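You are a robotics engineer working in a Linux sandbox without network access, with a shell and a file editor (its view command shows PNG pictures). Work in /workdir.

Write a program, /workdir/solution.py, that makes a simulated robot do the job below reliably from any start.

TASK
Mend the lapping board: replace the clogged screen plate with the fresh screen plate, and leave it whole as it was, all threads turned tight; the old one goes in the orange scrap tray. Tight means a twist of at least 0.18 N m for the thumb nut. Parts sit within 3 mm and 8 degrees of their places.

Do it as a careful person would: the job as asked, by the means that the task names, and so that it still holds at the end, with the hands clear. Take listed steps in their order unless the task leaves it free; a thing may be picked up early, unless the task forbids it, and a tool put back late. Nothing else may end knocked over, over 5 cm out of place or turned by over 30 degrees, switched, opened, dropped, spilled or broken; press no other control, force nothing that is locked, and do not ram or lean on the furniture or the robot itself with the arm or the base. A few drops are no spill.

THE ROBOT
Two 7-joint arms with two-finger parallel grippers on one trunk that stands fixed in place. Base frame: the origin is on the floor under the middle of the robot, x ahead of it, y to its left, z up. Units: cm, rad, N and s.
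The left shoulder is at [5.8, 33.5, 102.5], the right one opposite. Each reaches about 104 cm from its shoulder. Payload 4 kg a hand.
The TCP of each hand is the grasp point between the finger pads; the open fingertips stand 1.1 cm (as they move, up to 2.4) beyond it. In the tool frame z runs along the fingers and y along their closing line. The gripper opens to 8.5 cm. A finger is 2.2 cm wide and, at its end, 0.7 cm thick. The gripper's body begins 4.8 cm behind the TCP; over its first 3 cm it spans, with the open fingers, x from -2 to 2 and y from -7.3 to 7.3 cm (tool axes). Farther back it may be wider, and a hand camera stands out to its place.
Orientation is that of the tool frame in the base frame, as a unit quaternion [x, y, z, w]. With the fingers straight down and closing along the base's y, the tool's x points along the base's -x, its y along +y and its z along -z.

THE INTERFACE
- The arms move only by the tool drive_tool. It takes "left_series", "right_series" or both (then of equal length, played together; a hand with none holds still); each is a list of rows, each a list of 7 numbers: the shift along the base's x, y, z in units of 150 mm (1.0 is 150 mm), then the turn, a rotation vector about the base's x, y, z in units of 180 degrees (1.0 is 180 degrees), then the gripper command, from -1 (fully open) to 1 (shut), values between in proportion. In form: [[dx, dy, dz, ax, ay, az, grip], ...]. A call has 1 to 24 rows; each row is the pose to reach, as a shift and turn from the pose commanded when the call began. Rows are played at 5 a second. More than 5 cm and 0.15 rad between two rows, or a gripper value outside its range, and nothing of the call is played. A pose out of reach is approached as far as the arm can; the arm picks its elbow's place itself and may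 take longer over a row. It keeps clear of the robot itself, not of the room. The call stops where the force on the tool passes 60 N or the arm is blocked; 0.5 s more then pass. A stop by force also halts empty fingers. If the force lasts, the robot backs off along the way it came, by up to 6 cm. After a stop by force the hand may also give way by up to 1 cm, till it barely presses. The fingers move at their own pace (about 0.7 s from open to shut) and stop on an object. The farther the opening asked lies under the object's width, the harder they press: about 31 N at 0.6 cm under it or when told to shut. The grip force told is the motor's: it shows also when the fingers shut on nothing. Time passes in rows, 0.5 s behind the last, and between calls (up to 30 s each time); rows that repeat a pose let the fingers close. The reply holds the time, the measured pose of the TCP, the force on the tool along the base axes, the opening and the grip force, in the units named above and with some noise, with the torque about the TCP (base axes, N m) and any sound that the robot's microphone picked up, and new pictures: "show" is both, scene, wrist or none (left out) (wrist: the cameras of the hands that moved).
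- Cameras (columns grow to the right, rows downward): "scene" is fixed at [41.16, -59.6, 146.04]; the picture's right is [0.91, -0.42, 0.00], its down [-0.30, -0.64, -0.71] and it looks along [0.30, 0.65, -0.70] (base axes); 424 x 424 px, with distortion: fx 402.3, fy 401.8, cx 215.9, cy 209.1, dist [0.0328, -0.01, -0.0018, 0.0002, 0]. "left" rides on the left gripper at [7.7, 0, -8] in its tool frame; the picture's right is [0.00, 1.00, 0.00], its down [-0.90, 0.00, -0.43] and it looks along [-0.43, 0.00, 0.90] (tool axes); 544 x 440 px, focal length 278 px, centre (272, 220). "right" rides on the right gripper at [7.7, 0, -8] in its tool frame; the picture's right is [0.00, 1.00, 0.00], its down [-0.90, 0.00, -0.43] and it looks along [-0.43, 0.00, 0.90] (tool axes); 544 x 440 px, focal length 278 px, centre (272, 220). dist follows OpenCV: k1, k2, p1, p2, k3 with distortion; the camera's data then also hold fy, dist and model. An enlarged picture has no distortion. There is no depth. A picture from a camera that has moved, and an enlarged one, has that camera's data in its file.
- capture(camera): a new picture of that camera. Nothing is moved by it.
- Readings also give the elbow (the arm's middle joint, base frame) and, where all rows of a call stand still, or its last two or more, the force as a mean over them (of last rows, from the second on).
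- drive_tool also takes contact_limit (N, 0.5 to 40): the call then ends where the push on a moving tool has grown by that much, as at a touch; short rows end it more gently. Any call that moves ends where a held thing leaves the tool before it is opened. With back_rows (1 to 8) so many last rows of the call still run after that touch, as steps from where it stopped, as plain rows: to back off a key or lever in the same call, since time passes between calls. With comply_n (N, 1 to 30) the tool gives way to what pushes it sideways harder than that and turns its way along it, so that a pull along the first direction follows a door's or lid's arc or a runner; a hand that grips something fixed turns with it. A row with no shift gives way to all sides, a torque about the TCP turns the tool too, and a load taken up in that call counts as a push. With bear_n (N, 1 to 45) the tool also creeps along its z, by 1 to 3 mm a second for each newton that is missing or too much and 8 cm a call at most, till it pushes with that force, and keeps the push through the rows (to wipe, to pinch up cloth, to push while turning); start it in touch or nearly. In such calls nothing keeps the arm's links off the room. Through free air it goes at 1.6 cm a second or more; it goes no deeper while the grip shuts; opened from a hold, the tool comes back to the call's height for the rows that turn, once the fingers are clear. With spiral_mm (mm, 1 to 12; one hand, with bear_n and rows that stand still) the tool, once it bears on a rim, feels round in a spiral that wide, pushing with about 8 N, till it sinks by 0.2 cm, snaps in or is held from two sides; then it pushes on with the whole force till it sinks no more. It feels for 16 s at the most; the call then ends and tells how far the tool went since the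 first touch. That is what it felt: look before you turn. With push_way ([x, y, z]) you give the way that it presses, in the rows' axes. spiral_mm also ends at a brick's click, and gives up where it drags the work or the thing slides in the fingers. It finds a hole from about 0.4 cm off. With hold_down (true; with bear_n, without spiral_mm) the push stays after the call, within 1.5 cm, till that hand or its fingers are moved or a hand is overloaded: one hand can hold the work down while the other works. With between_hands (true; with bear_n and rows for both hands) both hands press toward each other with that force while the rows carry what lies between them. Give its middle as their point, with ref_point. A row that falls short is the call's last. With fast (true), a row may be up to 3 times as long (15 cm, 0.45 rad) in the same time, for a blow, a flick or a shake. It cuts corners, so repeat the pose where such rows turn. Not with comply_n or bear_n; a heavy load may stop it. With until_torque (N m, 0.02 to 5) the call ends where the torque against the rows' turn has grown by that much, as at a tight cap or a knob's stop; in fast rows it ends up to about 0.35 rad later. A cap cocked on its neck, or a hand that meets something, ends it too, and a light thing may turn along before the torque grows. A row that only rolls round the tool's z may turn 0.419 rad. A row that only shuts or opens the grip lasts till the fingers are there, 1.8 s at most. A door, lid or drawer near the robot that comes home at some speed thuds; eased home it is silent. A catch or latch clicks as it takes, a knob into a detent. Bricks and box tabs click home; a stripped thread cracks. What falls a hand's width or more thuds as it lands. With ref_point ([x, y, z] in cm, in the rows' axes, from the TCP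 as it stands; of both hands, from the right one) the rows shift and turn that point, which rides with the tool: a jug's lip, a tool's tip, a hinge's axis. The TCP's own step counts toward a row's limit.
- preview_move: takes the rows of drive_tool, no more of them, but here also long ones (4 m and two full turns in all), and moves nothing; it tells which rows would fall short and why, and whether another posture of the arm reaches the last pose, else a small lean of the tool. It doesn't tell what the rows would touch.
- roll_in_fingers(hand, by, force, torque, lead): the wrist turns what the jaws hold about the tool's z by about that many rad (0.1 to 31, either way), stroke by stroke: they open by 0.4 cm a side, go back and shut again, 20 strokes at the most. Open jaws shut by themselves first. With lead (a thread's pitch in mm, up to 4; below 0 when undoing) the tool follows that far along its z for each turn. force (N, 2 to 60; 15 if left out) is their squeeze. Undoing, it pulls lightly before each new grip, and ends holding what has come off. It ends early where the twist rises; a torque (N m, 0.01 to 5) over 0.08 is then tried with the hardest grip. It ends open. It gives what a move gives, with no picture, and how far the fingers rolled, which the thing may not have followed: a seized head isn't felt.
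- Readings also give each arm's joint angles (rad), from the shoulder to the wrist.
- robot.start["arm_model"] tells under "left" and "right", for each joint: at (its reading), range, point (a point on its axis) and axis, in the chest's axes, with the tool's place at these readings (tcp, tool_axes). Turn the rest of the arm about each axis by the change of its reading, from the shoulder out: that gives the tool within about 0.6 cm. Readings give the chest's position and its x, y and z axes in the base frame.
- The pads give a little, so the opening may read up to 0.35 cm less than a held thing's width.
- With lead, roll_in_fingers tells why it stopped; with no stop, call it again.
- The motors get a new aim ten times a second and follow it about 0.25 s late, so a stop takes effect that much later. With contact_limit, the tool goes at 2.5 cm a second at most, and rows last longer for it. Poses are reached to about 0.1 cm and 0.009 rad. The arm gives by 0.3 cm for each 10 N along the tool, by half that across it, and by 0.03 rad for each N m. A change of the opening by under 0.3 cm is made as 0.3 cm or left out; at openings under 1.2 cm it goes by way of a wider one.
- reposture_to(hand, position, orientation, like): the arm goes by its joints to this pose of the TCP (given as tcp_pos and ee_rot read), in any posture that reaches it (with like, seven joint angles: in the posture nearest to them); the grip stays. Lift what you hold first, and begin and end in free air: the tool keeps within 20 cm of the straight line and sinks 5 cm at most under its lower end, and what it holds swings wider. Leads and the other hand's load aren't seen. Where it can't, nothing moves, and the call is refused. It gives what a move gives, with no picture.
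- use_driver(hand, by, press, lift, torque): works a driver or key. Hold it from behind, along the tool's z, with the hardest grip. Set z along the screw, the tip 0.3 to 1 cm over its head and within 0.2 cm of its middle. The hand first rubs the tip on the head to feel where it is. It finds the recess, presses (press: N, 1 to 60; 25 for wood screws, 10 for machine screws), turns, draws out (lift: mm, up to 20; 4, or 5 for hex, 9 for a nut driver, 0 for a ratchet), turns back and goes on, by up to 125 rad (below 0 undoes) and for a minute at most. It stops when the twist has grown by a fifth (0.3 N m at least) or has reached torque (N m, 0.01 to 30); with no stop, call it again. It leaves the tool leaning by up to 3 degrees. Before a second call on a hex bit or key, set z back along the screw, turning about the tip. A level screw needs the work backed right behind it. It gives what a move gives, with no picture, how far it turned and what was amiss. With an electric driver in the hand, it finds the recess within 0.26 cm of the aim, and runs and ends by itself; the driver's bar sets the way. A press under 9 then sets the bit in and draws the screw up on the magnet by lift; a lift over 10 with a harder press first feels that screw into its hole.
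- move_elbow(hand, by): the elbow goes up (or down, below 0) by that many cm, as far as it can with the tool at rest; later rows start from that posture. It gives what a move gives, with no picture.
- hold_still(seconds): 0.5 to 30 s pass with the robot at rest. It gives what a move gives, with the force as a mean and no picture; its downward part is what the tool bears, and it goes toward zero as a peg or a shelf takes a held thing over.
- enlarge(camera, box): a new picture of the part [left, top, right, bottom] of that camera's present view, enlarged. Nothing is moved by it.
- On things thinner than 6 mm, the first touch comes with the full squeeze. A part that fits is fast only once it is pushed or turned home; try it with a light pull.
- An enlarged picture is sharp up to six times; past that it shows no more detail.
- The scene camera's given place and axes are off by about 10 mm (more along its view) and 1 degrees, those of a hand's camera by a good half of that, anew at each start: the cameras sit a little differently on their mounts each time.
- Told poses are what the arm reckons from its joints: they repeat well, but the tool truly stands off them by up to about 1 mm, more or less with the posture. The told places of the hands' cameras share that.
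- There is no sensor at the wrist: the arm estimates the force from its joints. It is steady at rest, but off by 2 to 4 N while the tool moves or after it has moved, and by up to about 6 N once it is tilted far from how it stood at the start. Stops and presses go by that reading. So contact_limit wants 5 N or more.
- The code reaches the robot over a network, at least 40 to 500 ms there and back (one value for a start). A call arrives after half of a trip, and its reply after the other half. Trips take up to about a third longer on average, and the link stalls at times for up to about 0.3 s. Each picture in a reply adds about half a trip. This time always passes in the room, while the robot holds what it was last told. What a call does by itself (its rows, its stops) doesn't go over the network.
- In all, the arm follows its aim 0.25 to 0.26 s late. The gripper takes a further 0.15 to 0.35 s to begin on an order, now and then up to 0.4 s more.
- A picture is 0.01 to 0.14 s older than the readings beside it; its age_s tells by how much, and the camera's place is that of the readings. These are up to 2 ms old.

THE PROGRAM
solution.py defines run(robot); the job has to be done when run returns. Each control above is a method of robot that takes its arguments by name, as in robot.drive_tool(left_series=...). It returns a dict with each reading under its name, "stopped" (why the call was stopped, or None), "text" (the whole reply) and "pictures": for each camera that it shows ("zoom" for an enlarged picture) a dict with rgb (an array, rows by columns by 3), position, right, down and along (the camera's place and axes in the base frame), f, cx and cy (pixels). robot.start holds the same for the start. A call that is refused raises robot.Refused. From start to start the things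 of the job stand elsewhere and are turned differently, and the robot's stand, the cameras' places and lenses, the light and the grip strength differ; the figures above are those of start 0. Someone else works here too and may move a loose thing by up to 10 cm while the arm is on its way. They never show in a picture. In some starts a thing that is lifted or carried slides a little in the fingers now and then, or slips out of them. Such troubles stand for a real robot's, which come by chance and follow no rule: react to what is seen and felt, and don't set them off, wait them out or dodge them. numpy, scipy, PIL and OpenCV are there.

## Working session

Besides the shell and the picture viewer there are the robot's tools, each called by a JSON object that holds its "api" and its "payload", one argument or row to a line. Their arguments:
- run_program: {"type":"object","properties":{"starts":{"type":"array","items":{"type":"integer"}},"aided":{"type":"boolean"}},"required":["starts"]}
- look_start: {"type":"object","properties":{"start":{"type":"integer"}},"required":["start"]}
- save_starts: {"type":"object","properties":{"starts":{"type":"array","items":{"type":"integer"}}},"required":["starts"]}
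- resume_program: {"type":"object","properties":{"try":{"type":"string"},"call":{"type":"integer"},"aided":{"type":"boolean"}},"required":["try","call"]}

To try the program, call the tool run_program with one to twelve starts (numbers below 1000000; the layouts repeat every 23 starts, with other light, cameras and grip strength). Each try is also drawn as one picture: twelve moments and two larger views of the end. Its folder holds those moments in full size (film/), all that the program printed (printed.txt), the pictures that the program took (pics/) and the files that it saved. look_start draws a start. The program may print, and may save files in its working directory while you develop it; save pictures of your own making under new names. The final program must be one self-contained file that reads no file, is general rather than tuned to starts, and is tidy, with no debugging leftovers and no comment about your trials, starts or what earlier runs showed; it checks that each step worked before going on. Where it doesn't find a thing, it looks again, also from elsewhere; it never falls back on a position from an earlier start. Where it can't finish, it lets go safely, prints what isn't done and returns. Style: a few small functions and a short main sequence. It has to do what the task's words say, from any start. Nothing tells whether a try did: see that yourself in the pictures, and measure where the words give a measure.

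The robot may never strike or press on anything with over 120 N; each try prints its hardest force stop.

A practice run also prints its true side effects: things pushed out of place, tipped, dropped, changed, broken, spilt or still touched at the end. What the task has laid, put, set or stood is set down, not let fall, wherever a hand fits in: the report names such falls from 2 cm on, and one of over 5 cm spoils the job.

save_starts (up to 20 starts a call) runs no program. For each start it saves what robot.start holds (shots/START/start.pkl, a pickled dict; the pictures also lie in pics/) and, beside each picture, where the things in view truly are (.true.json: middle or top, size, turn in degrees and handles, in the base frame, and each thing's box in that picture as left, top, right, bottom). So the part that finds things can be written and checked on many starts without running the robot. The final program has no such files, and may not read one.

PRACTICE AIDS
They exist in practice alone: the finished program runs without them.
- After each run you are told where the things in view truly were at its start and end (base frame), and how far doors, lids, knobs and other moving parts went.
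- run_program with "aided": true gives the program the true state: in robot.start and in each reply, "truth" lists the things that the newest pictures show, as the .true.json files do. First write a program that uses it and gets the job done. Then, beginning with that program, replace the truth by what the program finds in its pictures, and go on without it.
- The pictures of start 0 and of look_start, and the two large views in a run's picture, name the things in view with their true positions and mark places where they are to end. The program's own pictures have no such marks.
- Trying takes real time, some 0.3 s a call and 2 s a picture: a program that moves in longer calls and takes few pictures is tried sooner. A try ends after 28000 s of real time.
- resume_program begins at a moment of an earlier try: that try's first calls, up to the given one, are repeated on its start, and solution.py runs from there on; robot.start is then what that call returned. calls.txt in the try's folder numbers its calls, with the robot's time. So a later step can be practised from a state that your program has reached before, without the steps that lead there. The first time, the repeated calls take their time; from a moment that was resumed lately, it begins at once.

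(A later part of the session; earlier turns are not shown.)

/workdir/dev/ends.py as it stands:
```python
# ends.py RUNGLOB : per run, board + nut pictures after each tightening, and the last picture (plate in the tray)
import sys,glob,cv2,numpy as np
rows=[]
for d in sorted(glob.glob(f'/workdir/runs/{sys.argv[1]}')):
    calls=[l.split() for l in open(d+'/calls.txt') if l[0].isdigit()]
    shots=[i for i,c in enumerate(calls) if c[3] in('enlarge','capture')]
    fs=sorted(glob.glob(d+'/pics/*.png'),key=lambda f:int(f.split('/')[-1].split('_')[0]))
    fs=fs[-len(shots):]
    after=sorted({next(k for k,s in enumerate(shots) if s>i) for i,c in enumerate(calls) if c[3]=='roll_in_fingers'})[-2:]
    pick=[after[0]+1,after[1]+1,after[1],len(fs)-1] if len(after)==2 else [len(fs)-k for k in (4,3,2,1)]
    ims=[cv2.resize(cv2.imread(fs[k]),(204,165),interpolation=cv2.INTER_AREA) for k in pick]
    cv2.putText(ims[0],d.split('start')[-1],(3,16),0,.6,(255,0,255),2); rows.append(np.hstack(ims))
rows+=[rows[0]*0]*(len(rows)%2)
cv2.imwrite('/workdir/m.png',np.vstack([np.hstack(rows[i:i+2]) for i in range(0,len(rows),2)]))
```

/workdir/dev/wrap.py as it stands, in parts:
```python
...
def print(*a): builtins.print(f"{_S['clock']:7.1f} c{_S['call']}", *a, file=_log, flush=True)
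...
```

View /workdir/m.png

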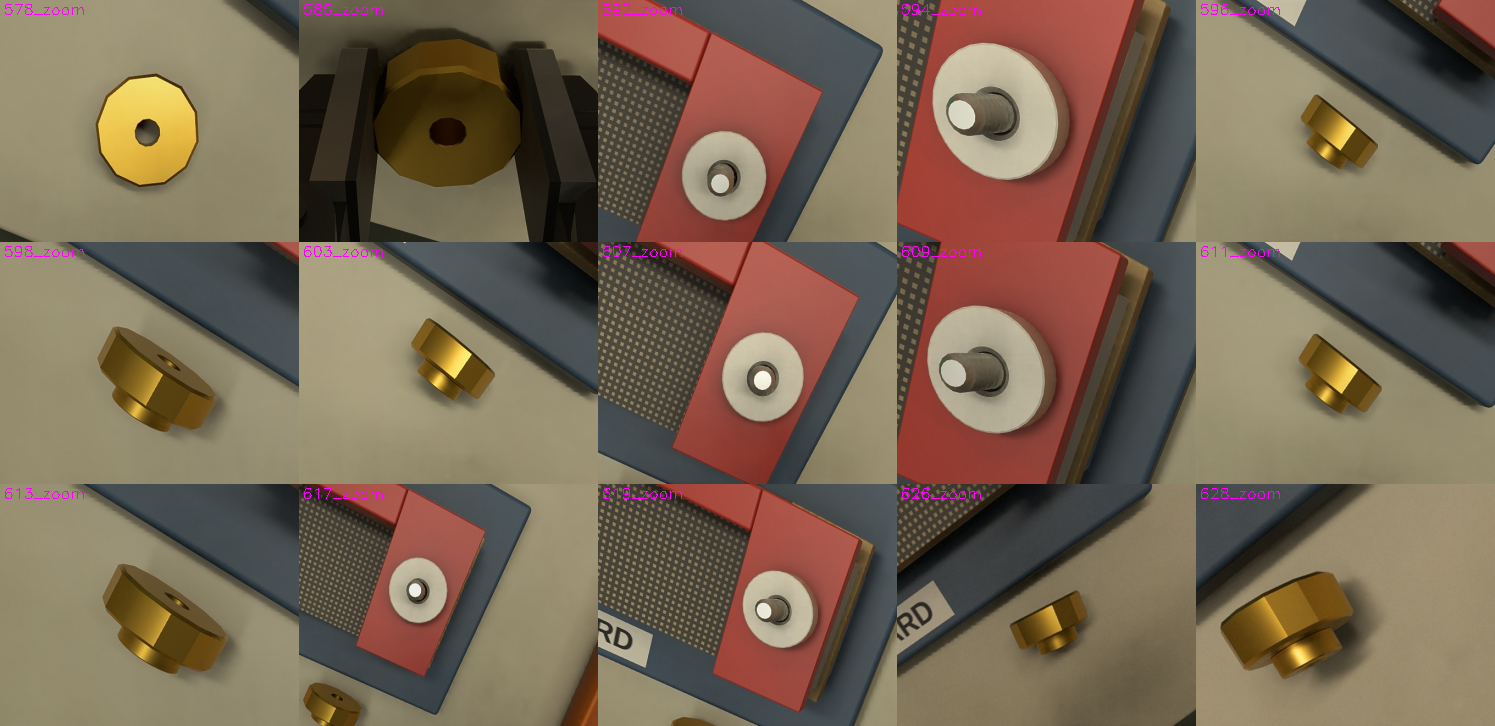

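```bash
cd /workdir && cmp solution.py clean_044.py && echo same && wc -l solution.py && diff -r src src_044 && echo srcsame && ls runs | tail -20
```

```text
same
1378 solution.py
srcsame
039_start224
039_start225
039_start226
039_start227
039_start228
041_start184
042_start219
043_start219
044_start229
044_start230
044_start231
044_start232
044_start233
044_start234
044_start235
044_start236
044_start237
044_start238
044_start239
044_start240
```

```bash
cd /workdir && python3 dev/ends.py '044_*' && python3 -c "
from PIL import Image
print(Image.open('m.png').size)"
```

```text
(1632, 990)
```

View /workdir/m.png

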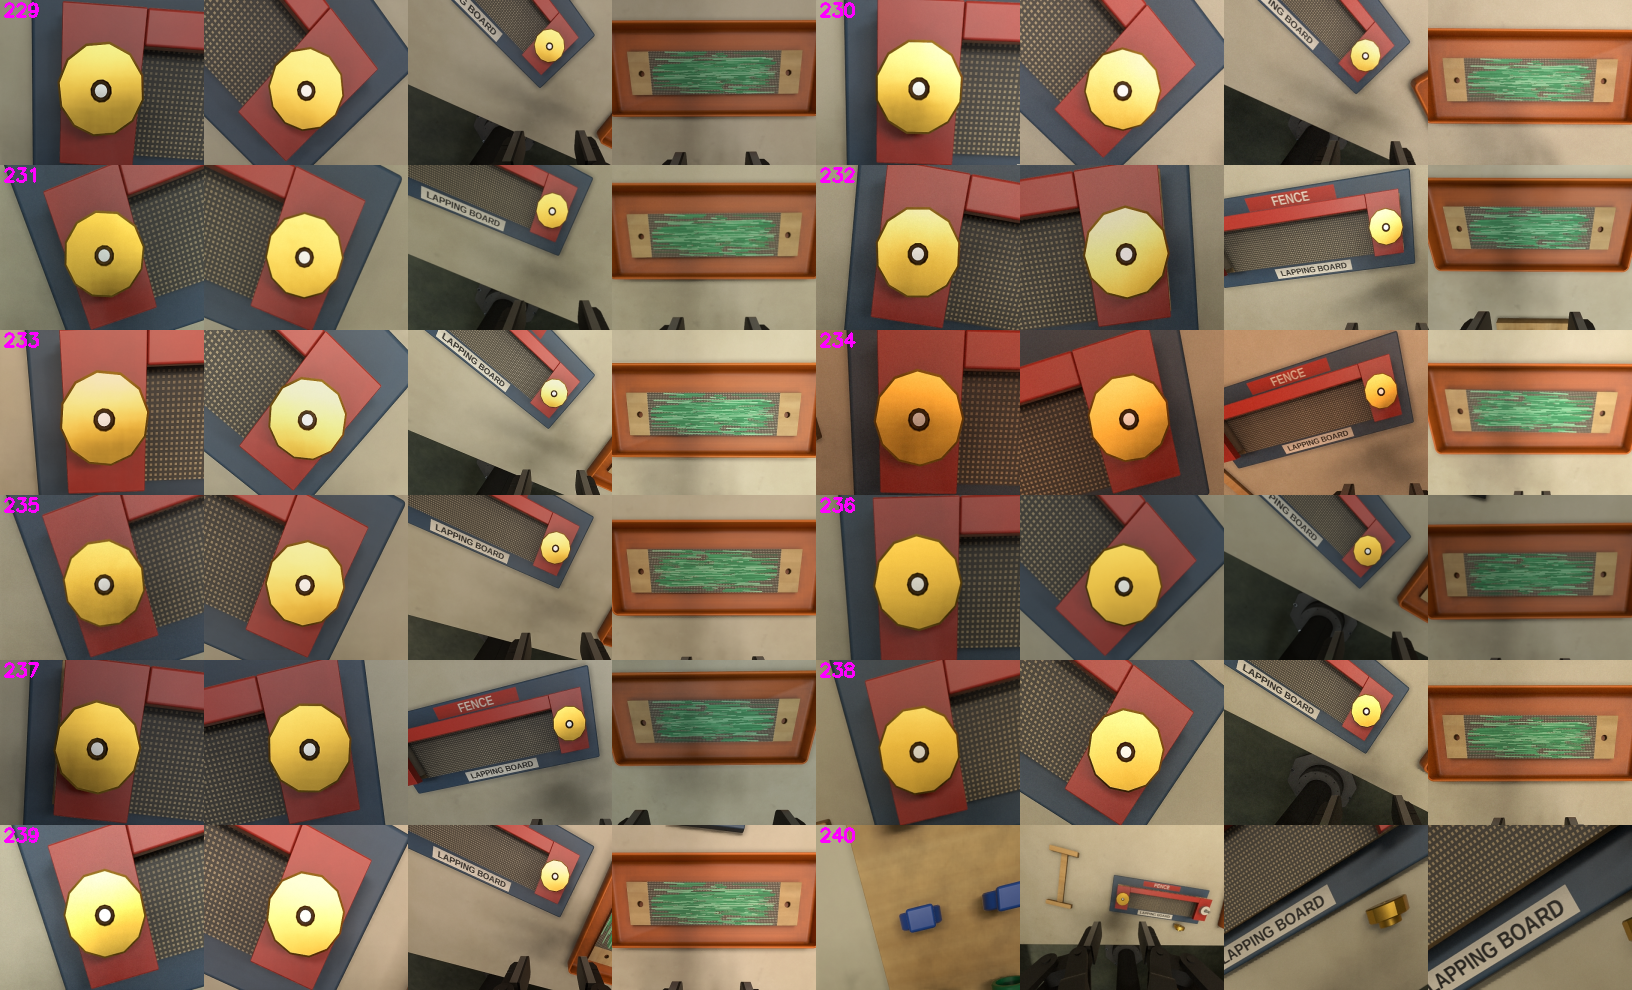

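```bash
cd /workdir && cat solution.py | sed -n 1,700p
```

```text
"""Replace the screen plate of the lapping board.

Nuts, collars, fence and clamps are laid on the table, the clogged plate goes into the tray, and the board
is built up again on the fresh plate. The hand cameras measure each part before and after it is moved.

Lengths are in cm and angles in rad. A pose is a 4x4 matrix in the base frame. The frame of a part
lies in its top face; the board's x runs from stud to stud and its y points to the fence side.
"""
from contextlib import suppress
from dataclasses import dataclass
from itertools import product

import cv2
import numpy as np
from scipy.optimize import least_squares
from scipy.spatial.transform import Rotation

PI = np.pi
UP = np.array([0.0, 0.0, 1.0])
inv, norm = np.linalg.inv, np.linalg.norm


class Mishap(Exception):
    """Something went amiss that another attempt may mend."""


class Trouble(Exception):
    """A step could not be finished."""


# ---------------------------------------------------------------- poses

def pose(xyz=(0, 0, 0), yaw=0.0, pitch=0.0, roll=0.0):
    m = np.eye(4)
    m[:3, :3] = Rotation.from_euler("ZYX", [yaw, pitch, roll]).as_matrix()
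    m[:3, 3] = xyz
    return m


def twist(v):
    """Poses for rows of a shift and a rotation vector."""
    v = np.asarray(v, float)
    m = np.zeros(v.shape[:-1] + (4, 4))
    m[..., :3, :3] = Rotation.from_rotvec(v[..., 3:]).as_matrix()
    m[..., :3, 3] = v[..., :3]
    m[..., 3, 3] = 1
    return m


def apply(m, points):
    """The points, moved by one pose or by each of several."""
    shift = m[:3, 3] if m.ndim == 2 else m[:, None, :3, 3]
    return np.asarray(points, float) @ np.swapaxes(m[..., :3, :3], -1, -2) + shift


def shifted(m, by):
    return pose(by) @ m


def rotvec(m):
    return Rotation.from_matrix(m[:3, :3]).as_rotvec()


def yaw_of(m):
    return np.arctan2(m[1, 0], m[0, 0])


def angle_between(a, b):
    return np.arccos(np.clip((np.sum(a[:3, :3] * b[:3, :3]) - 1) / 2, -1, 1))


def wrap(angle, period=2 * PI):
    return (angle + period / 2) % period - period / 2


def apart(a, b):
    """Distance between two poses as seen from above."""
    return norm(a[:2, 3] - b[:2, 3])


# ---------------------------------------------------------------- the things of the job

def line(a, b, z, side=False, gap=0.25):
    """Edge samples (point, direction, normal); the lower edge of a side counts only while that side is seen."""
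    a, b = np.array([*a, z], float), np.array([*b, z], float)
    count = max(int(norm(b - a) / gap), 2)
    along = (b - a) / norm(b - a)
    points = a + np.outer((np.arange(count) + 0.5) / count, b - a)
    return np.hstack([points, np.tile(np.r_[along, side * np.cross(along, UP)], (count, 1))])


def oblong(x0, x1, y0, y1, z, side=False, gap=0.25):
    corners = [(x0, y0), (x1, y0), (x1, y1), (x0, y1)]
    return np.vstack([line(corners[i - 1], corners[i], z, side, gap) for i in range(4)])


def block(x0, x1, y0, y1, height, gap=0.25, top=0.0):
    return np.vstack([oblong(x0, x1, y0, y1, top, gap=gap), oblong(x0, x1, y0, y1, top - height, True, 2 * gap)])


def ring(radius, z, x=0.0, side=False, count=32):
    angle = np.arange(count) * 2 * PI / count
    out = np.column_stack([np.cos(angle), np.sin(angle), 0 * angle])
    return np.hstack([radius * out + [x, 0, z], np.cross(UP, out), side * out])


def patch(x0, x1, y0, y1, gap=0.4):
    """Points that cover a rectangle."""
    xs, ys = (np.linspace(a, b, int((b - a) / gap) + 2) for a, b in ((x0, x1), (y0, y1)))
    return np.array(list(product(xs, ys, [0.0])))


@dataclass
class Grip:
    width: float
    depth: float            # of the fingertips under the top face
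    deepest: float          # the same for the lower corner of a leaning finger
    y: float = 0.0
    shift: float = 0.0      # toward the camera, so that it sees the nearer hole of a long part


@dataclass(eq=False)
class Shape:
    size: tuple
    turns: int              # in how many positions per turn it looks the same
    edges: list
    tints: list = ()        # a colour with the points of the top face that have it; shiny parts have none
    grip: Grip = None
    telltales: list = ()    # stretches of the outline that its look-alikes lack
    proper: np.ndarray = None   # of a part that has tumbled: the frame that it has when it lies the right way up

    def __post_init__(self):
        self.edges = np.vstack(self.edges)
        self.long = self.size[0] > 10
        self.high = np.array([self.size[0] / 2, self.size[1] / 2, 0])
        self.low = -self.high - self.size[2] * UP
        self.corners = np.array(list(product(*zip(self.low, self.high))))

    def alike(self, at):
        """The poses in which it looks the same as in this one."""
        return [at @ pose(yaw=2 * PI * k / self.turns) for k in range(self.turns)]


@dataclass(eq=False)
class Thing:
    name: str
    shape: Shape
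    seat: np.ndarray = None     # its place on the board
    seated: bool = False
    at: np.ndarray = None
    lost: bool = False
    doubted: bool = False       # it has been missed in its place once
    balked: tuple = ()          # poses of the hand at which a grasp has failed

    def __post_init__(self):
        self.kind = self.shape  # its shape when it lies the right way up

    def covers(self, other):
        """Whether its place on the board lies over that of the other part."""
        return self.seat[2, 3] > other.seat[2, 3] and self.seat[0, 3] * other.seat[0, 3] >= 0

    def marks(self):
        """Its middle and its holes: the points at which it may be taken for another part."""
        return apply(self.at, [(x, 0, 0) for x in ((0, -STUD_X, STUD_X) if self.shape.long else (0,))])


TABLE, BASE_TOP, STUD_TIP, TRAY_RIM, TRAY_FLOOR, REST_TOP = 74.0, 75.2, 81.0, 76.8, 74.4, 75.2
STUD_X, THREAD_PITCH, THREAD_LENGTH = 10.0, 0.1, 0.65
ROUND = 12

# A colour: the logarithms of red over green, blue over green and green, less those of the table; then a tolerance.
BLUE, RED, ORANGE = (-0.19, 0.27, -0.7, 0.22), (0.66, 0.02, -0.9, 0.33), (0.49, -0.45, -0.45, 0.3)
GREEN, WOOD, MESH = (-0.5, -0.17, -0.3, 0.3), (0.11, -0.19, -0.2, 0.15), (0.02, 0.0, -0.75, 0.14)

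PLATE_EDGES = [block(-11.6, 11.6, -2.8, 2.8, 0.8), ring(0.4, 0, STUD_X), ring(0.4, 0, -STUD_X),
               line((8.78, -2.8), (8.78, 2.8), 0), line((-8.78, -2.8), (-8.78, 2.8), 0)]
PLATE_ENDS = np.vstack([patch(9.2, 11.2, -2.4, 2.4), patch(-11.2, -9.2, -2.4, 2.4)])
PLATE_GRIP = Grip(5.6, 0.8, 1.3, shift=1.2)

OLD_PLATE = Shape((23.2, 5.6, 0.8), 2, PLATE_EDGES, [(GREEN, patch(-6, 6, -1.6, 1.6))], PLATE_GRIP)
FRESH_PLATE = Shape((23.2, 5.6, 0.8), 2, PLATE_EDGES, [(MESH, patch(-8, 8, -2, 2)), (WOOD, PLATE_ENDS)], PLATE_GRIP)
FENCE = Shape((23.0, 5.6, 1.9), 1,
              [block(8.5, 11.5, -2.8, 2.8, 0.8), block(-11.5, -8.5, -2.8, 2.8, 0.8), block(-8.5, 8.5, 1.6, 2.8, 1.9),
               ring(0.42, 0, STUD_X), ring(0.42, 0, -STUD_X)],
              [(RED, np.vstack([PLATE_ENDS, patch(-8, 8, 2, 2.4)]))], Grip(1.2, 1.5, 1.6, y=2.2, shift=2.5))
CLAMP = Shape((4.4, 2.8, 1.2), 2, [block(-2.16, 2.16, -1.38, 1.38, 1.2, 0.12), ring(0.4, 0)],
              grip=Grip(2.8, 1.05, 1.05), telltales=[line((x, -1.38), (x, 1.38), 0, gap=0.12) for x in (-2.16, 2.16)])
COLLAR = Shape((2.1, 2.1, 0.8), ROUND,
               [ring(0.335, -0.08), ring(0.42, 0), ring(1.05, 0, count=48), ring(1.05, -0.8, side=True)],
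               grip=Grip(2.1, 0.68, 0.68))
NUT = Shape((2.9, 2.9, 1.5), ROUND, [ring(0.35, 0), ring(1.335, 0, count=48), ring(1.41, -0.1, side=True, count=48)],
            grip=Grip(2.85, 1.35, 1.35))
OVERTURNED_NUT = Shape(NUT.size, ROUND, [ring(0.425, 0), ring(0.765, 0, count=48), ring(1.335, -0.5, count=48),
                                         ring(1.41, -0.6, side=True)], grip=NUT.grip, proper=pose(-1.5 * UP, pitch=PI))
OVERTURNED_FENCE = Shape(FENCE.size, 1,
                         [block(-8.5, 8.5, 1.6, 2.8, 1.9), ring(0.42, -1.1, STUD_X), ring(0.42, -1.1, -STUD_X),
                          *(block(x, x + 3, -2.8, 2.8, 0.8, top=-1.1) for x in (-11.5, 8.5))],
                         FENCE.tints, FENCE.grip, proper=pose(-1.9 * UP, pitch=PI))
FENCE_ON_EDGE = Shape((23.0, 6.3, 1.2), 1,
                      [block(-8.5, 8.5, 1.25, 3.15, 1.2, 0.4),
                       *(block(x, x + 3, 2.35, 3.15, 5.6, 0.1, top=4.4) for x in (-11.5, 8.5))],
                      [(RED, patch(-8, 8, 1.6, 2.8))], Grip(1.9, 1.05, 1.08, y=2.2, shift=2.5),
                      proper=pose((0, 3.15, 1.6), roll=-PI / 2))
LIES = {NUT: (NUT, OVERTURNED_NUT), FENCE: (FENCE, OVERTURNED_FENCE, FENCE_ON_EDGE)}
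STUD = Shape((0.6, 0.6, 4.8), ROUND, [ring(0.2, 0), ring(0.3, -0.1)])
BOARD = Shape((26.2, 10.0, 1.2), 1,
              [block(-13.1, 13.1, -5, 5, 1.2), oblong(-5.05, 5.05, 3.35, 4.65, 0), oblong(-5.05, 5.05, -4.7, -3.4, 0)],
              [(BLUE, np.vstack([patch(6, 12.5, -4.6, -3.6), patch(-12.5, -6, -4.6, -3.6),
                                 patch(6, 12.5, 3.6, 4.6), patch(-12.5, -6, 3.6, 4.6)])),
               (RED, patch(-4.6, 4.6, 3.6, 4.4))])
TRAY = Shape((28.5, 11.5, 2.8), 2, [oblong(-13.9, 13.9, -5.5, 5.5, 0)],
             [(ORANGE, np.vstack([patch(-13, 13, -5, -4), patch(-13, 13, 4, 5)]))])


# ---------------------------------------------------------------- seeing

class View:
    """A picture with the pose of its camera. Whatever lies behind one of the boxes is left out of fits."""

    def __init__(self, picture, told, correction, boxes=()):
        self.told, self.camera = told, told @ correction
        self.focal, self.centre = picture["f"], np.array([picture["cx"], picture["cy"]]) - 0.5
        self.rgb = picture["rgb"]
        self.tone = cv2.GaussianBlur(np.log(self.rgb.astype(np.float32) + 16), (0, 0), 0.9)
        self.boxes = list(boxes)

    def project(self, points):
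        p = (points - self.camera[:3, 3]) @ self.camera[:3, :3]
        return self.centre + self.focal * p[..., :2] / np.maximum(p[..., 2:], 0.1)

    def inside(self, pixels, margin=3):
        return np.all((pixels > margin) & (pixels < np.array(self.rgb.shape[1::-1]) - 1 - margin), axis=-1)

    def clear(self, points):
        """Which points are not behind a box; a box is a pose with its lowest and highest corner."""
        free = np.ones(points.shape[:-1], bool)
        for frame, low, high in self.boxes:
            eye = apply(inv(frame), self.camera[:3, 3])
            ray = apply(inv(frame), points) - eye + 1e-9
            a, b = (low - eye) / ray, (high - eye) / ray
            free &= np.minimum(a, b).max(-1).clip(0) > np.maximum(a, b).min(-1).clip(max=0.995)
        return free

    def shown(self, edges, at):
        """The edge samples of a thing at this pose that face the camera and are not hidden."""
        points = apply(at, edges[:, :3])
        facing = np.sum(edges[:, 6:] @ at[:3, :3].T * (self.camera[:3, 3] - points), axis=1) >= 0
        return edges[facing & self.clear(points)]

    def trace(self, edges, at):
        """Pixels and unit normals of edge samples."""
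        pixels = self.project(apply(at, edges[:, :3]))
        along = self.project(apply(at, edges[:, :3] + 0.01 * edges[:, 3:6])) - pixels
        along /= norm(along, axis=-1, keepdims=True) + 1e-12
        return pixels, along[..., ::-1] * [1, -1]

    def gap(self, edges, a, b):
        """How far apart two poses of a thing look, across the lines of sight."""
        edges = self.shown(edges, a)
        points = edges[self.inside(self.trace(edges, a)[0]), :3]
        p, q = (apply(inv(self.camera) @ at, points) for at in (a, b))
        return np.median(norm(np.cross(p, q), axis=1) / norm(p, axis=1))


def sample(image, pixels, border=cv2.BORDER_REPLICATE):
    pixels = pixels.astype(np.float32)
    return cv2.remap(image, pixels[..., 0], pixels[..., 1], cv2.INTER_LINEAR, borderMode=border)


def edge_directions(tone, blur):
    """The doubled angle of the edges near each pixel, as a vector that is short where there is no clear edge."""
    gx, gy = (cv2.Sobel(tone, cv2.CV_32F, *d, scale=1 / 8) for d in ((1, 0), (0, 1)))
    xx, yy, xy = ((a * b).sum(-1) for a, b in ((gx, gx), (gy, gy), (gx, gy)))
    strength = xx + yy + 3 * np.median(xx + yy) + 1e-4
    return cv2.GaussianBlur(np.dstack([xx - yy, 2 * xy]) / strength[..., None], (0, 0), blur)


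def pixel_motion(view, edges, at):
    """How far each edge sample moves across itself for a unit step along or about each axis of the thing."""
    pixels, normals = view.trace(edges, at)
    moved = view.project(apply(at @ twist(1e-3 * np.eye(6)), edges[:, :3]))
    return np.sum((moved - pixels) * normals, axis=-1).T / 1e-3


def rough_poses(views, outline, guess, span):
    """The best few of a grid of poses within the span, and the grid's step in pixels."""
    sights = [(view, view.shown(outline, guess)) for view in views]
    reach = span * np.sqrt(np.mean(np.vstack([pixel_motion(*sight, guess) for sight in sights]) ** 2, axis=0))
    step = 2.0
    while np.prod(2 * np.round(reach / step) + 1) > 20000:
        step *= 1.15
    counts = np.round(reach / step).astype(int)
    grid = np.array(list(product(*(range(-n, n + 1) for n in counts))))
    poses, score, best = guess @ twist(grid * span / np.maximum(counts, 1)), 0, []
    for view, edges in sights:
        pixels, normals = view.trace(edges[::len(edges) // 130 + 1], poses)
        found = sample(edge_directions(view.tone, 0.7 * step), pixels, cv2.BORDER_CONSTANT)
        score += np.mean(found[..., 0] * (2 * normals[..., 0] ** 2 - 1) + found[..., 1] * 2 * normals.prod(-1), axis=1)
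    for _ in range(min(3 * len(views), len(grid))):
        best.append(np.argmax(score))
        score[np.abs(grid - grid[best[-1]]).max(axis=1) <= 1] = -np.inf
    return poses[best], step


def edge_offsets(view, pixels, normals, width):
    """For each sample the way in pixels to the clearest edge nearby, and how clear that edge is (0 to 1)."""
    ways = np.arange(-np.ceil(width) - 2, np.ceil(width) + 2.5)
    across, along = pixels[:, None] + ways[:, None] * normals[:, None], normals[:, None, ::-1] * [1, -1]
    profile = np.mean([sample(view.tone, across + k * along) for k in (-2, -1, 0, 1, 2)], axis=0)
    slope = norm(profile[:, 2:] - profile[:, :-2], axis=-1)
    left, peak, right = slope[:, :-2], slope[:, 1:-1], slope[:, 2:]
    clarity = ((peak >= left) & (peak > right)) * peak ** 2 / (peak ** 2 + 0.05 ** 2)
    pick = np.arange(len(pixels)), np.argmax(np.sqrt(clarity * peak) * np.exp(-(ways[2:-2] / width) ** 2), axis=1)
    between = 0.5 * (right - left) / (2 * peak - left - right).clip(1e-6)
    return ways[2:-2][pick[1]] + between[pick].clip(-0.5, 0.5), clarity[pick] * view.inside(pixels)


def share_found(view, outline, at, slack=0.0):
    """How much of the outline at this pose lies on edges of the picture (0 to 1)."""
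    edges = view.shown(outline, at)
    if len(edges) < 12:
        return 0.0
    pixels, normals = view.trace(edges, at)
    width = max(1.5, slack * view.focal / norm((at - view.camera)[:3, 3]))
    offsets, clarity = edge_offsets(view, pixels, normals, width / 0.75)
< truncated lines 326-381 >
...and score > best[1] + 0.05:
            best = at, score
    return best


# ---------------------------------------------------------------- searching

PLAN_CELL, WORKPLACE = 0.5, ((40, -56), (98, 68))


def floor_plan(z, cell, area=WORKPLACE):
    """Points on a level plane between two corners; rows run along y and columns along x."""
    x, y = np.meshgrid(*(np.arange(low, high, cell) for low, high in zip(*area)))
    return np.dstack([x, y, np.full_like(x, z)])


def table_tone(tones):
    """The usual tone among the bright ones."""
    return np.median(tones[tones[:, 1] > np.percentile(tones[:, 1], 85) - 0.5], axis=0)


def from_above(view, points):
    """Tone of the picture at the points, less that of the table, and which of the points it shows."""
    pixels = view.project(points)
    seen = view.inside(pixels) & view.clear(points)
    tone = sample(view.tone, pixels)
    return tone - table_tone(tone[seen]), seen


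def likeness(tone, colour):
    red, green, blue = np.moveaxis(tone, -1, 0)
    gap = (red - green - colour[0]) ** 2 + (blue - green - colour[1]) ** 2 + (0.25 * (green - colour[2])) ** 2
    return np.exp(-gap / colour[3] ** 2)


def share_tinted(view, shape, at):
    """How much of the top face has the colours that it should have (0 to 1)."""
    tone = view.tone - table_tone(view.tone.reshape(-1, 3))
    under = [likeness(sample(tone, view.project(apply(at, local))[None]), colour) for colour, local in shape.tints]
    return min(map(np.mean, under), default=1.0)


def bare_table(view):
    """Which cells of the floor plan the picture shows as bare table."""
    tone, seen = from_above(view, floor_plan(TABLE, PLAN_CELL))
    return seen & (likeness(tone, (0, 0, -0.1, 0.13)) > 0.4)


def stamp(points, cell, weights=1.0):
    """A pattern of points as a small picture around their origin."""
    cells = np.round(points[:, :2] / cell).astype(int)
    half = np.abs(cells).max()
    picture = np.zeros((2 * half + 1, 2 * half + 1), np.float32)
    np.add.at(picture, (cells[:, 1] + half, cells[:, 0] + half), weights / len(cells))
    return picture


def search(view, shape, z, area=WORKPLACE):
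    """The best few matches in outline and colour of a level thing at this height, each with its score."""
    cell = max(0.12, shape.size[0] / 80)
    points = floor_plan(z, cell, area)
    tone, seen = from_above(view, points)
    edges = shape.edges[shape.edges[:, 2] == 0]
    directions = edge_directions(tone, 1.0) * seen[..., None]
    colours = [likeness(tone, colour) * seen for colour, _ in shape.tints]
    best, yaws = np.zeros(seen.shape), np.zeros(seen.shape)
    for yaw in np.arange(0, 2 * PI / shape.turns, 3.5 * cell / shape.size[0]):
        def mean_under(layer, local, weights=1.0):
            pattern = stamp(apply(pose(yaw=yaw), local), cell, weights)
            return cv2.filter2D(layer, -1, pattern, borderType=cv2.BORDER_CONSTANT)

        angle = 2 * (np.arctan2(edges[:, 4], edges[:, 3]) + yaw)
        score = -(mean_under(directions[..., 0], edges[:, :3], np.cos(angle))
                  + mean_under(directions[..., 1], edges[:, :3], np.sin(angle)))
        for colour, (_, local) in zip(colours, shape.tints):
            score *= np.sqrt(mean_under(colour, local).clip(0))
        best, yaws = np.maximum(best, score), np.where(score > best, yaw, yaws)
    matches = []
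    for _ in range(5):
        peak = np.unravel_index(best.argmax(), best.shape)
        matches.append((best[peak], pose(points[peak], yaws[peak])))
        best[norm(points - points[peak], axis=-1) < shape.size[1]] = 0
    return [match for match in matches if match[0] > (0.12 if shape.tints else 0.45)]


def ranked(matches):
    return [at for _, at in sorted(matches, key=lambda match: -match[0])]


# ---------------------------------------------------------------- moving

FLIP = np.diag([-1.0, 1.0, -1.0])
CAMERA = np.array([[0, 0.9027, 0.4302, -7.7], [1, 0, 0, 0], [0, 0.4302, -0.9027, 8], [0, 0, 0, 1]])
WRIST, REACH, YAW_RANGE = 30.95, 72.5, 2.5
CLEAR = STUD_TIP + 1.3
WIDE_OPEN, FINGER_ROOM = 8.5, 1.4
USUAL_POSTURE = [-0.5, 0.5, -1.0, 1.5, 0.4, 1.4, 2.5]


def finger_length(width):
    """How far the fingertips stand beyond the TCP at this opening."""
    return 2.38 - 0.023 * (width - 1.2) ** 2


def angles(at):
    """Yaw, roll and lean of a hand; the lean is about the closing line of the fingers and may pass the level."""
    return Rotation.from_matrix(at[:3, :3]).as_euler("ZXY")


class Hand:
    """An arm with its gripper and camera. In the hand's frame z points to the wrist and the camera lies toward -x."""

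    def __init__(self, robot, side, sign):
        self.robot, self.side = robot, side
        self.shoulder = np.add(robot.start["chest position"], [5.8, 33.5 * sign, 0])
        self.rest, self.middle_yaw = (40, 42 * sign, 100), 2.8 * sign
        self.correction, self.calibrated = np.eye(4), False
        self.opening, self.load, self.hold, self.bias = WIDE_OPEN, None, None, None
        self.last_view = None
        self.read(robot.start)

    def order(self, control, **arguments):
        try:
            return getattr(self.robot, control)(**arguments)
        except self.robot.Refused as refusal:
            raise Mishap(f"{control} was refused ({refusal})") from refusal

    def read(self, reply):
        """Take over the readings of a reply, and notice when the load is gone."""
        self.at = pose(reply[self.side + "_tcp_pos"])
        self.at[:3, :3] = Rotation.from_quat(reply[self.side + "_ee_rot"]).as_matrix() @ FLIP
        self.width, self.joints = reply[self.side + "_gripper_width"], reply[self.side + "_joint angles"]
        wound = self.middle_yaw - np.sign(self.middle_yaw) * self.joints[6]
        self.yaw = wound + wrap(angles(self.at)[0] - wound)
        if self.load:
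            self.load.at = self.at @ self.hold
            if self.width < self.load.shape.grip.width - 0.6:
                thing, self.load = self.load, None
                thing.lost = True
                raise Mishap(f"the {thing.name} has left the fingers")
        return reply

    def coordinates(self, at):
        """Place, yaw, roll and lean, with the yaw counted so that the wrist can turn there."""
        yaw, roll, lean = angles(at)
        near = self.yaw if abs(wrap(yaw - self.yaw)) < 0.2 else self.middle_yaw
        return np.r_[at[:3, 3], near + wrap(yaw - near), roll, lean]

    def stretch(self, at):
        """Distance from the shoulder to the wrist."""
        return norm(at[:3, 3] + WRIST * at[:3, 2] - self.shoulder)

    def strain(self, at):
        """How awkward a pose is for the arm; over 100 where it can't be taken."""
        stretch, turn = self.stretch(at), abs(wrap(yaw_of(at) - self.middle_yaw))
        return 100 * (stretch > REACH or turn > YAW_RANGE) + 0.3 * max(stretch - REACH + 3, 0) + 0.3 * turn

    def effort(self, at):
        return self.strain(at) + 0.2 * abs(self.coordinates(at)[3] - self.yaw)

    def pose_for(self, goal):
        """The easiest pose of the hand that brings its load to the goal."""
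        options = [alike @ inv(self.hold) for alike in self.load.shape.alike(goal)]
        return min(options, key=lambda at: self.effort(self.raised(at)))

    def within_reach(self, at, reach=REACH):
        """The pose, drawn toward the shoulder as far as it has to be."""
        arm = at[:3, 3] + WRIST * at[:3, 2] - self.shoulder
        share = np.sqrt(reach ** 2 - arm[2] ** 2) / norm(arm[:2])
        return shifted(at, min(share - 1, 0) * arm * [1, 1, 0])

    def outward(self, at):
        """The yaw at which the camera stands on the side away from the shoulder."""
        way = self.shoulder - at[:3, 3]
        return np.arctan2(way[1], way[0])

    def raised(self, at, floor=CLEAR):
        """The pose, lifted till fingers and load pass over everything."""
        points = [apply(at, [(-1.1, 0, -2.4), (1.1, 0, -2.4)])]
        if self.load:
            points.append(apply(at @ self.hold, self.load.shape.corners))
        return shifted(at, max(floor - np.vstack(points)[:, 2].min(), 0) * UP)

    def drive(self, steps, **limits):
        """Play shifts and turns that count from the present pose; gives why that was stopped, if it was."""
        grip = 1 - 2 * self.opening / WIDE_OPEN
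        rows = [[*map(float, np.divide(step, [15, 15, 15, PI, PI, PI])), grip] for step in steps]
        return self.read(self.order("drive_tool", **{self.side + "_series": rows}, **limits))["stopped"]

    def path_to(self, target):
        """Poses on the way there, all within reach and near enough to each other to be played as rows."""
        start = self.coordinates(self.at)
        change = self.coordinates(target) - start
        count = int(max(norm(change[:3]) / 4, norm(change[3:]) / 0.12))
        while True:
            count += 1
            way = start + np.outer(np.arange(1, count + 1) / count, change)
            path = [self.within_reach(pose(c[:3], c[3], roll=c[4]) @ pose(pitch=c[5]), REACH + 0.8) for c in way]
            if norm(np.diff([at[:3, 3] for at in (self.at, *path)], axis=0), axis=1).max() < 4.5:
                return path

    def go(self, target, **limits):
        for _ in range(6):
            path = self.path_to(target)
            steps = [np.r_[(at - self.at)[:3, 3], rotvec(at @ inv(self.at))] for at in path[:22]]
            if self.drive(steps + 2 * steps[-1:], **limits):
                raise Mishap(f"the {self.side} arm was stopped on its way")
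            if len(path) <= 22 and norm((target - self.at)[:3, 3]) < 1 and angle_between(target, self.at) < 0.3:
                return
        raise Mishap(f"the {self.side} arm falls short")

    def unfold(self):
        """An arm with its shoulder or wrist turned over lacks reach; rise and take the usual posture."""
        if min(self.joints[1], self.joints[5]) > 0:
            return
        with suppress(Mishap):
            self.travel(self.raised(self.at, CLEAR + 12))
        if self.raised(self.at, CLEAR + 5)[2, 3] <= self.at[2, 3]:
            place = [*map(float, self.within_reach(pose((*self.at[:2, 3], 108)), REACH - 3)[:3, 3])]
            with suppress(Mishap):
                self.read(self.order("reposture_to", hand=self.side, position=place, orientation=[0, 1, 0, 0],
                                     like=USUAL_POSTURE))

    def stand(self, at):
        """Stand upright at the place of this pose, with its yaw."""
        self.go(self.within_reach(pose(at[:3, 3], angles(at)[0])))

    def align(self, target):
        for _ in range(3):
            if apart(self.at, target) > 0.035 or angle_between(target, self.at) > 0.005:
                self.go(target)

    def travel(self, target):
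        """Rise clear of everything and go to above the target."""
        if self.raised(self.at)[2, 3] > self.at[2, 3] + 0.3:
            self.go(self.raised(self.at))
        self.go(self.raised(target))

    def push(self, by, force):
        """A slow straight move that ends at a touch; gives whether it went all the way."""
        count = min(int(norm(by) / 0.4) + 1, 24)
        return not self.drive([np.r_[by, 0, 0, 0] * (k + 1) / count for k in range(count)], contact_limit=force)

    def feel_to(self, z, force, beyond=0.0):
        """Go up or down to this height, trying on after a touch while that gains way; gives how far above it ends."""
        for _ in range(4):
            before = self.at[2, 3]
            arrived = self.push((z - beyond - before) * UP, force)
            if arrived or abs(self.at[2, 3] - before) < 0.3 or abs(self.at[2, 3] - z) < 0.2:
                break
        return self.at[2, 3] - z

    def hover(self, goal):
        """Bring the load, as it now lies in the fingers, over its goal; gives the hand's pose for that goal."""
        self.study_load(sideways=not self.load.shape.long)
        target = self.pose_for(goal)
        self.go(self.raised(target), contact_limit=15)
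        self.align(self.raised(target))
        return target

    def hangs_up(self):
        """Start a long load over the studs; gives whether it stops, or tilts as it does with one end on a tip."""
        gap = self.feel_to((self.at - self.load.at)[2, 3] + STUD_TIP - 0.3, 5)
        self.study_load(sideways=False)
        return gap > 0.35 or abs(self.load.at[2, 0]) > 0.04

    def lower(self, goal, slack, feelers):
        """Lower the load till it stands at its goal; where it catches on the way, rise and try a little aside."""
        for aside in (np.eye(4), *feelers):
            target = self.hover(goal @ aside)
            if feelers and self.load.shape.long and self.hangs_up():
                continue
            gap = self.feel_to(target[2, 3], 5, beyond=0.9)
            if gap < -0.6:
                raise Mishap(f"the {self.load.name} found nothing to stand on")
            if gap < slack:
                return
        self.hover(goal)
        raise Mishap(f"the {self.load.name} stopped short of its place")

    def set_fingers(self, opening):
        self.opening = opening
        self.drive([np.zeros(6)])

    def stroke(self, angle, rise, opening, **limits):
        """Set the fingers, then roll the wrist."""
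        self.opening, count = opening, int(abs(angle) / 0.4) + 1
        return self.drive([np.array([0, 0, rise, 0, 0, angle]) * k / count for k in range(count + 1)], **limits)

    def screw(self, angle, torque):
        """Turn what lies between the fingers down its thread; gives whether the torque (N m) was reached."""
        reply = self.order("roll_in_fingers", hand=self.side, by=angle, force=30, torque=torque, lead=10 * THREAD_PITCH)
        self.read(reply)
        self.opening = self.width
        return "torque" in (reply["stopped"] or "")

    def straddle(self, target, thing):
        """Bring the open fingers down around the thing; beside one that lies aslant, the lower one stops early."""
        self.travel(target)
        self.align(self.raised(target))
        if self.feel_to(target[2, 3], 7) > 0.25 + abs(target[2, 1]):
            raise Mishap(f"the fingers met something above the {thing.name}")

    def check_width(self, thing):
        if abs(self.width - thing.shape.grip.width) > 0.4:
            raise Mishap(f"the fingers have not got the {thing.name}")

    def take(self, thing, hold):
        """Note the thing as held, and how it looks while its place is still known; gives whether it looks right."""
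        self.check_width(thing)
        self.load, self.hold, thing.at, thing.seated = thing, hold, self.at @ hold, False
        seen = self.sight(thing, (0.8, 0.1, 0.5, 0, 0.1, 0.02))
        right = seen is not None and self.last_view.gap(thing.shape.edges, thing.at, seen) < 0.45
        self.bias = inv(seen) @ thing.at if right and not thing.shape.long else np.eye(4)
        return right

    def let_go(self):
        self.load = None
        self.set_fingers(min(self.width + FINGER_ROOM, WIDE_OPEN))
```

```bash
cd /workdir && sed -n 324,384p solution.py
```

```text
    width = max(1.5, slack * view.focal / norm((at - view.camera)[:3, 3]))
    offsets, clarity = edge_offsets(view, pixels, normals, width / 0.75)
    return np.sum(clarity * np.exp(-(offsets / width) ** 2)) / max(view.inside(pixels).sum(), 0.4 * len(edges), 12)


def look_alike(view, shape, at):
    """Whether a telltale stretch of the outline should be seen here and is not."""
    in_view = [edges for edges in shape.telltales if len(view.shown(edges, at)) > 15]
    return any(share_found(view, edges, at, 0.12) < 0.35 for edges in in_view)


def refine(views, outline, start, guess, span, step):
    """Pull the outline onto the edges of the pictures."""
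    at, free, prior = start, span > 0, 1 / span[span > 0] ** 2
    for width in np.geomspace(2 * step + 1, 2.0, 8):
        sights = [(view, view.shown(outline, at)) for view in views]
        if min(len(edges) for _, edges in sights) < 12:
            break
        offsets, clarity = np.hstack([edge_offsets(view, *view.trace(edges, at), width) for view, edges in sights])
        motion = np.vstack([pixel_motion(*sight, at) for sight in sights])[:, free]
        off = inv(guess) @ at
        off = np.r_[off[:3, 3], rotvec(off)][free]
        change = np.zeros(6)
        for _ in range(3):
            weight = clarity / (1 + ((offsets - motion @ change[free]) / (0.5 * width)) ** 2) ** 2 * 20 / len(offsets)
            pull = motion.T @ (weight * offsets) - prior * off
            change[free] = np.linalg.solve(motion.T * weight @ motion + np.diag(prior), pull)
        at = at @ twist(change)
    return at


def fit(views, shape, guess, span):
    """The pose near the guess whose outline matches the pictures best, and how well it matches the worst of them.

    The span tells how far to search along and about the thing's own axes.
    """
    span = np.multiply(span, (1, 1, 1, 1, 1, shape.turns != ROUND), dtype=float)
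    if any(len(view.shown(shape.edges, guess)) < 12 for view in views):
        return guess, 0.0
    starts, step = rough_poses(views, shape.edges, guess, span)
    poses = [refine(views, shape.edges, start, guess, span, step) for start in starts]
    scores = [min(share_found(view, shape.edges, at) for view in views) for at in poses]
    return poses[np.argmax(scores)], max(scores)


def fit_in_depth(views, shape, guess):
    """Like fit, for a part that may lie at any height over the table, and aslant if that matches clearly better."""
    best, pitch = (guess, 0.0), 0.15 if shape.long else 0.45
    rolled = [guess @ pose(roll=roll) for roll in (0, -0.3, 0.3, -0.6, 0.6)]
    on_a_stud = [pose((*guess[:2, 3], STUD_TIP - 1.3), yaw_of(guess), slope) for slope in (-0.2, 0.2) if shape.long]
    body = np.vstack([shape.edges[:, :3], (0, shape.grip.y, -shape.size[2])])
    for at in (guess, *rolled, *on_a_stud):
        aslant = at is not guess
        for span in ((1.2, 1.2, 1.8, 0.15, pitch, 0.08), (0.4, 0.4, 0.5, 0.15, pitch / 3, 0.02)):
            at, _ = fit(views, shape, at, np.multiply(span, (1, 1, 1, aslant, aslant, 1)))
        score = min(fit([view], shape, at, (0.15, 0.15, 0.35, 0, 0, 0.01))[1] for view in views)
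        possible = at[2, 2] > 0.65 and apply(at, body)[:, 2].min() > TABLE - 0.6
        if possible and score > best[1] + 0.05:
            best = at, score
    return best
```

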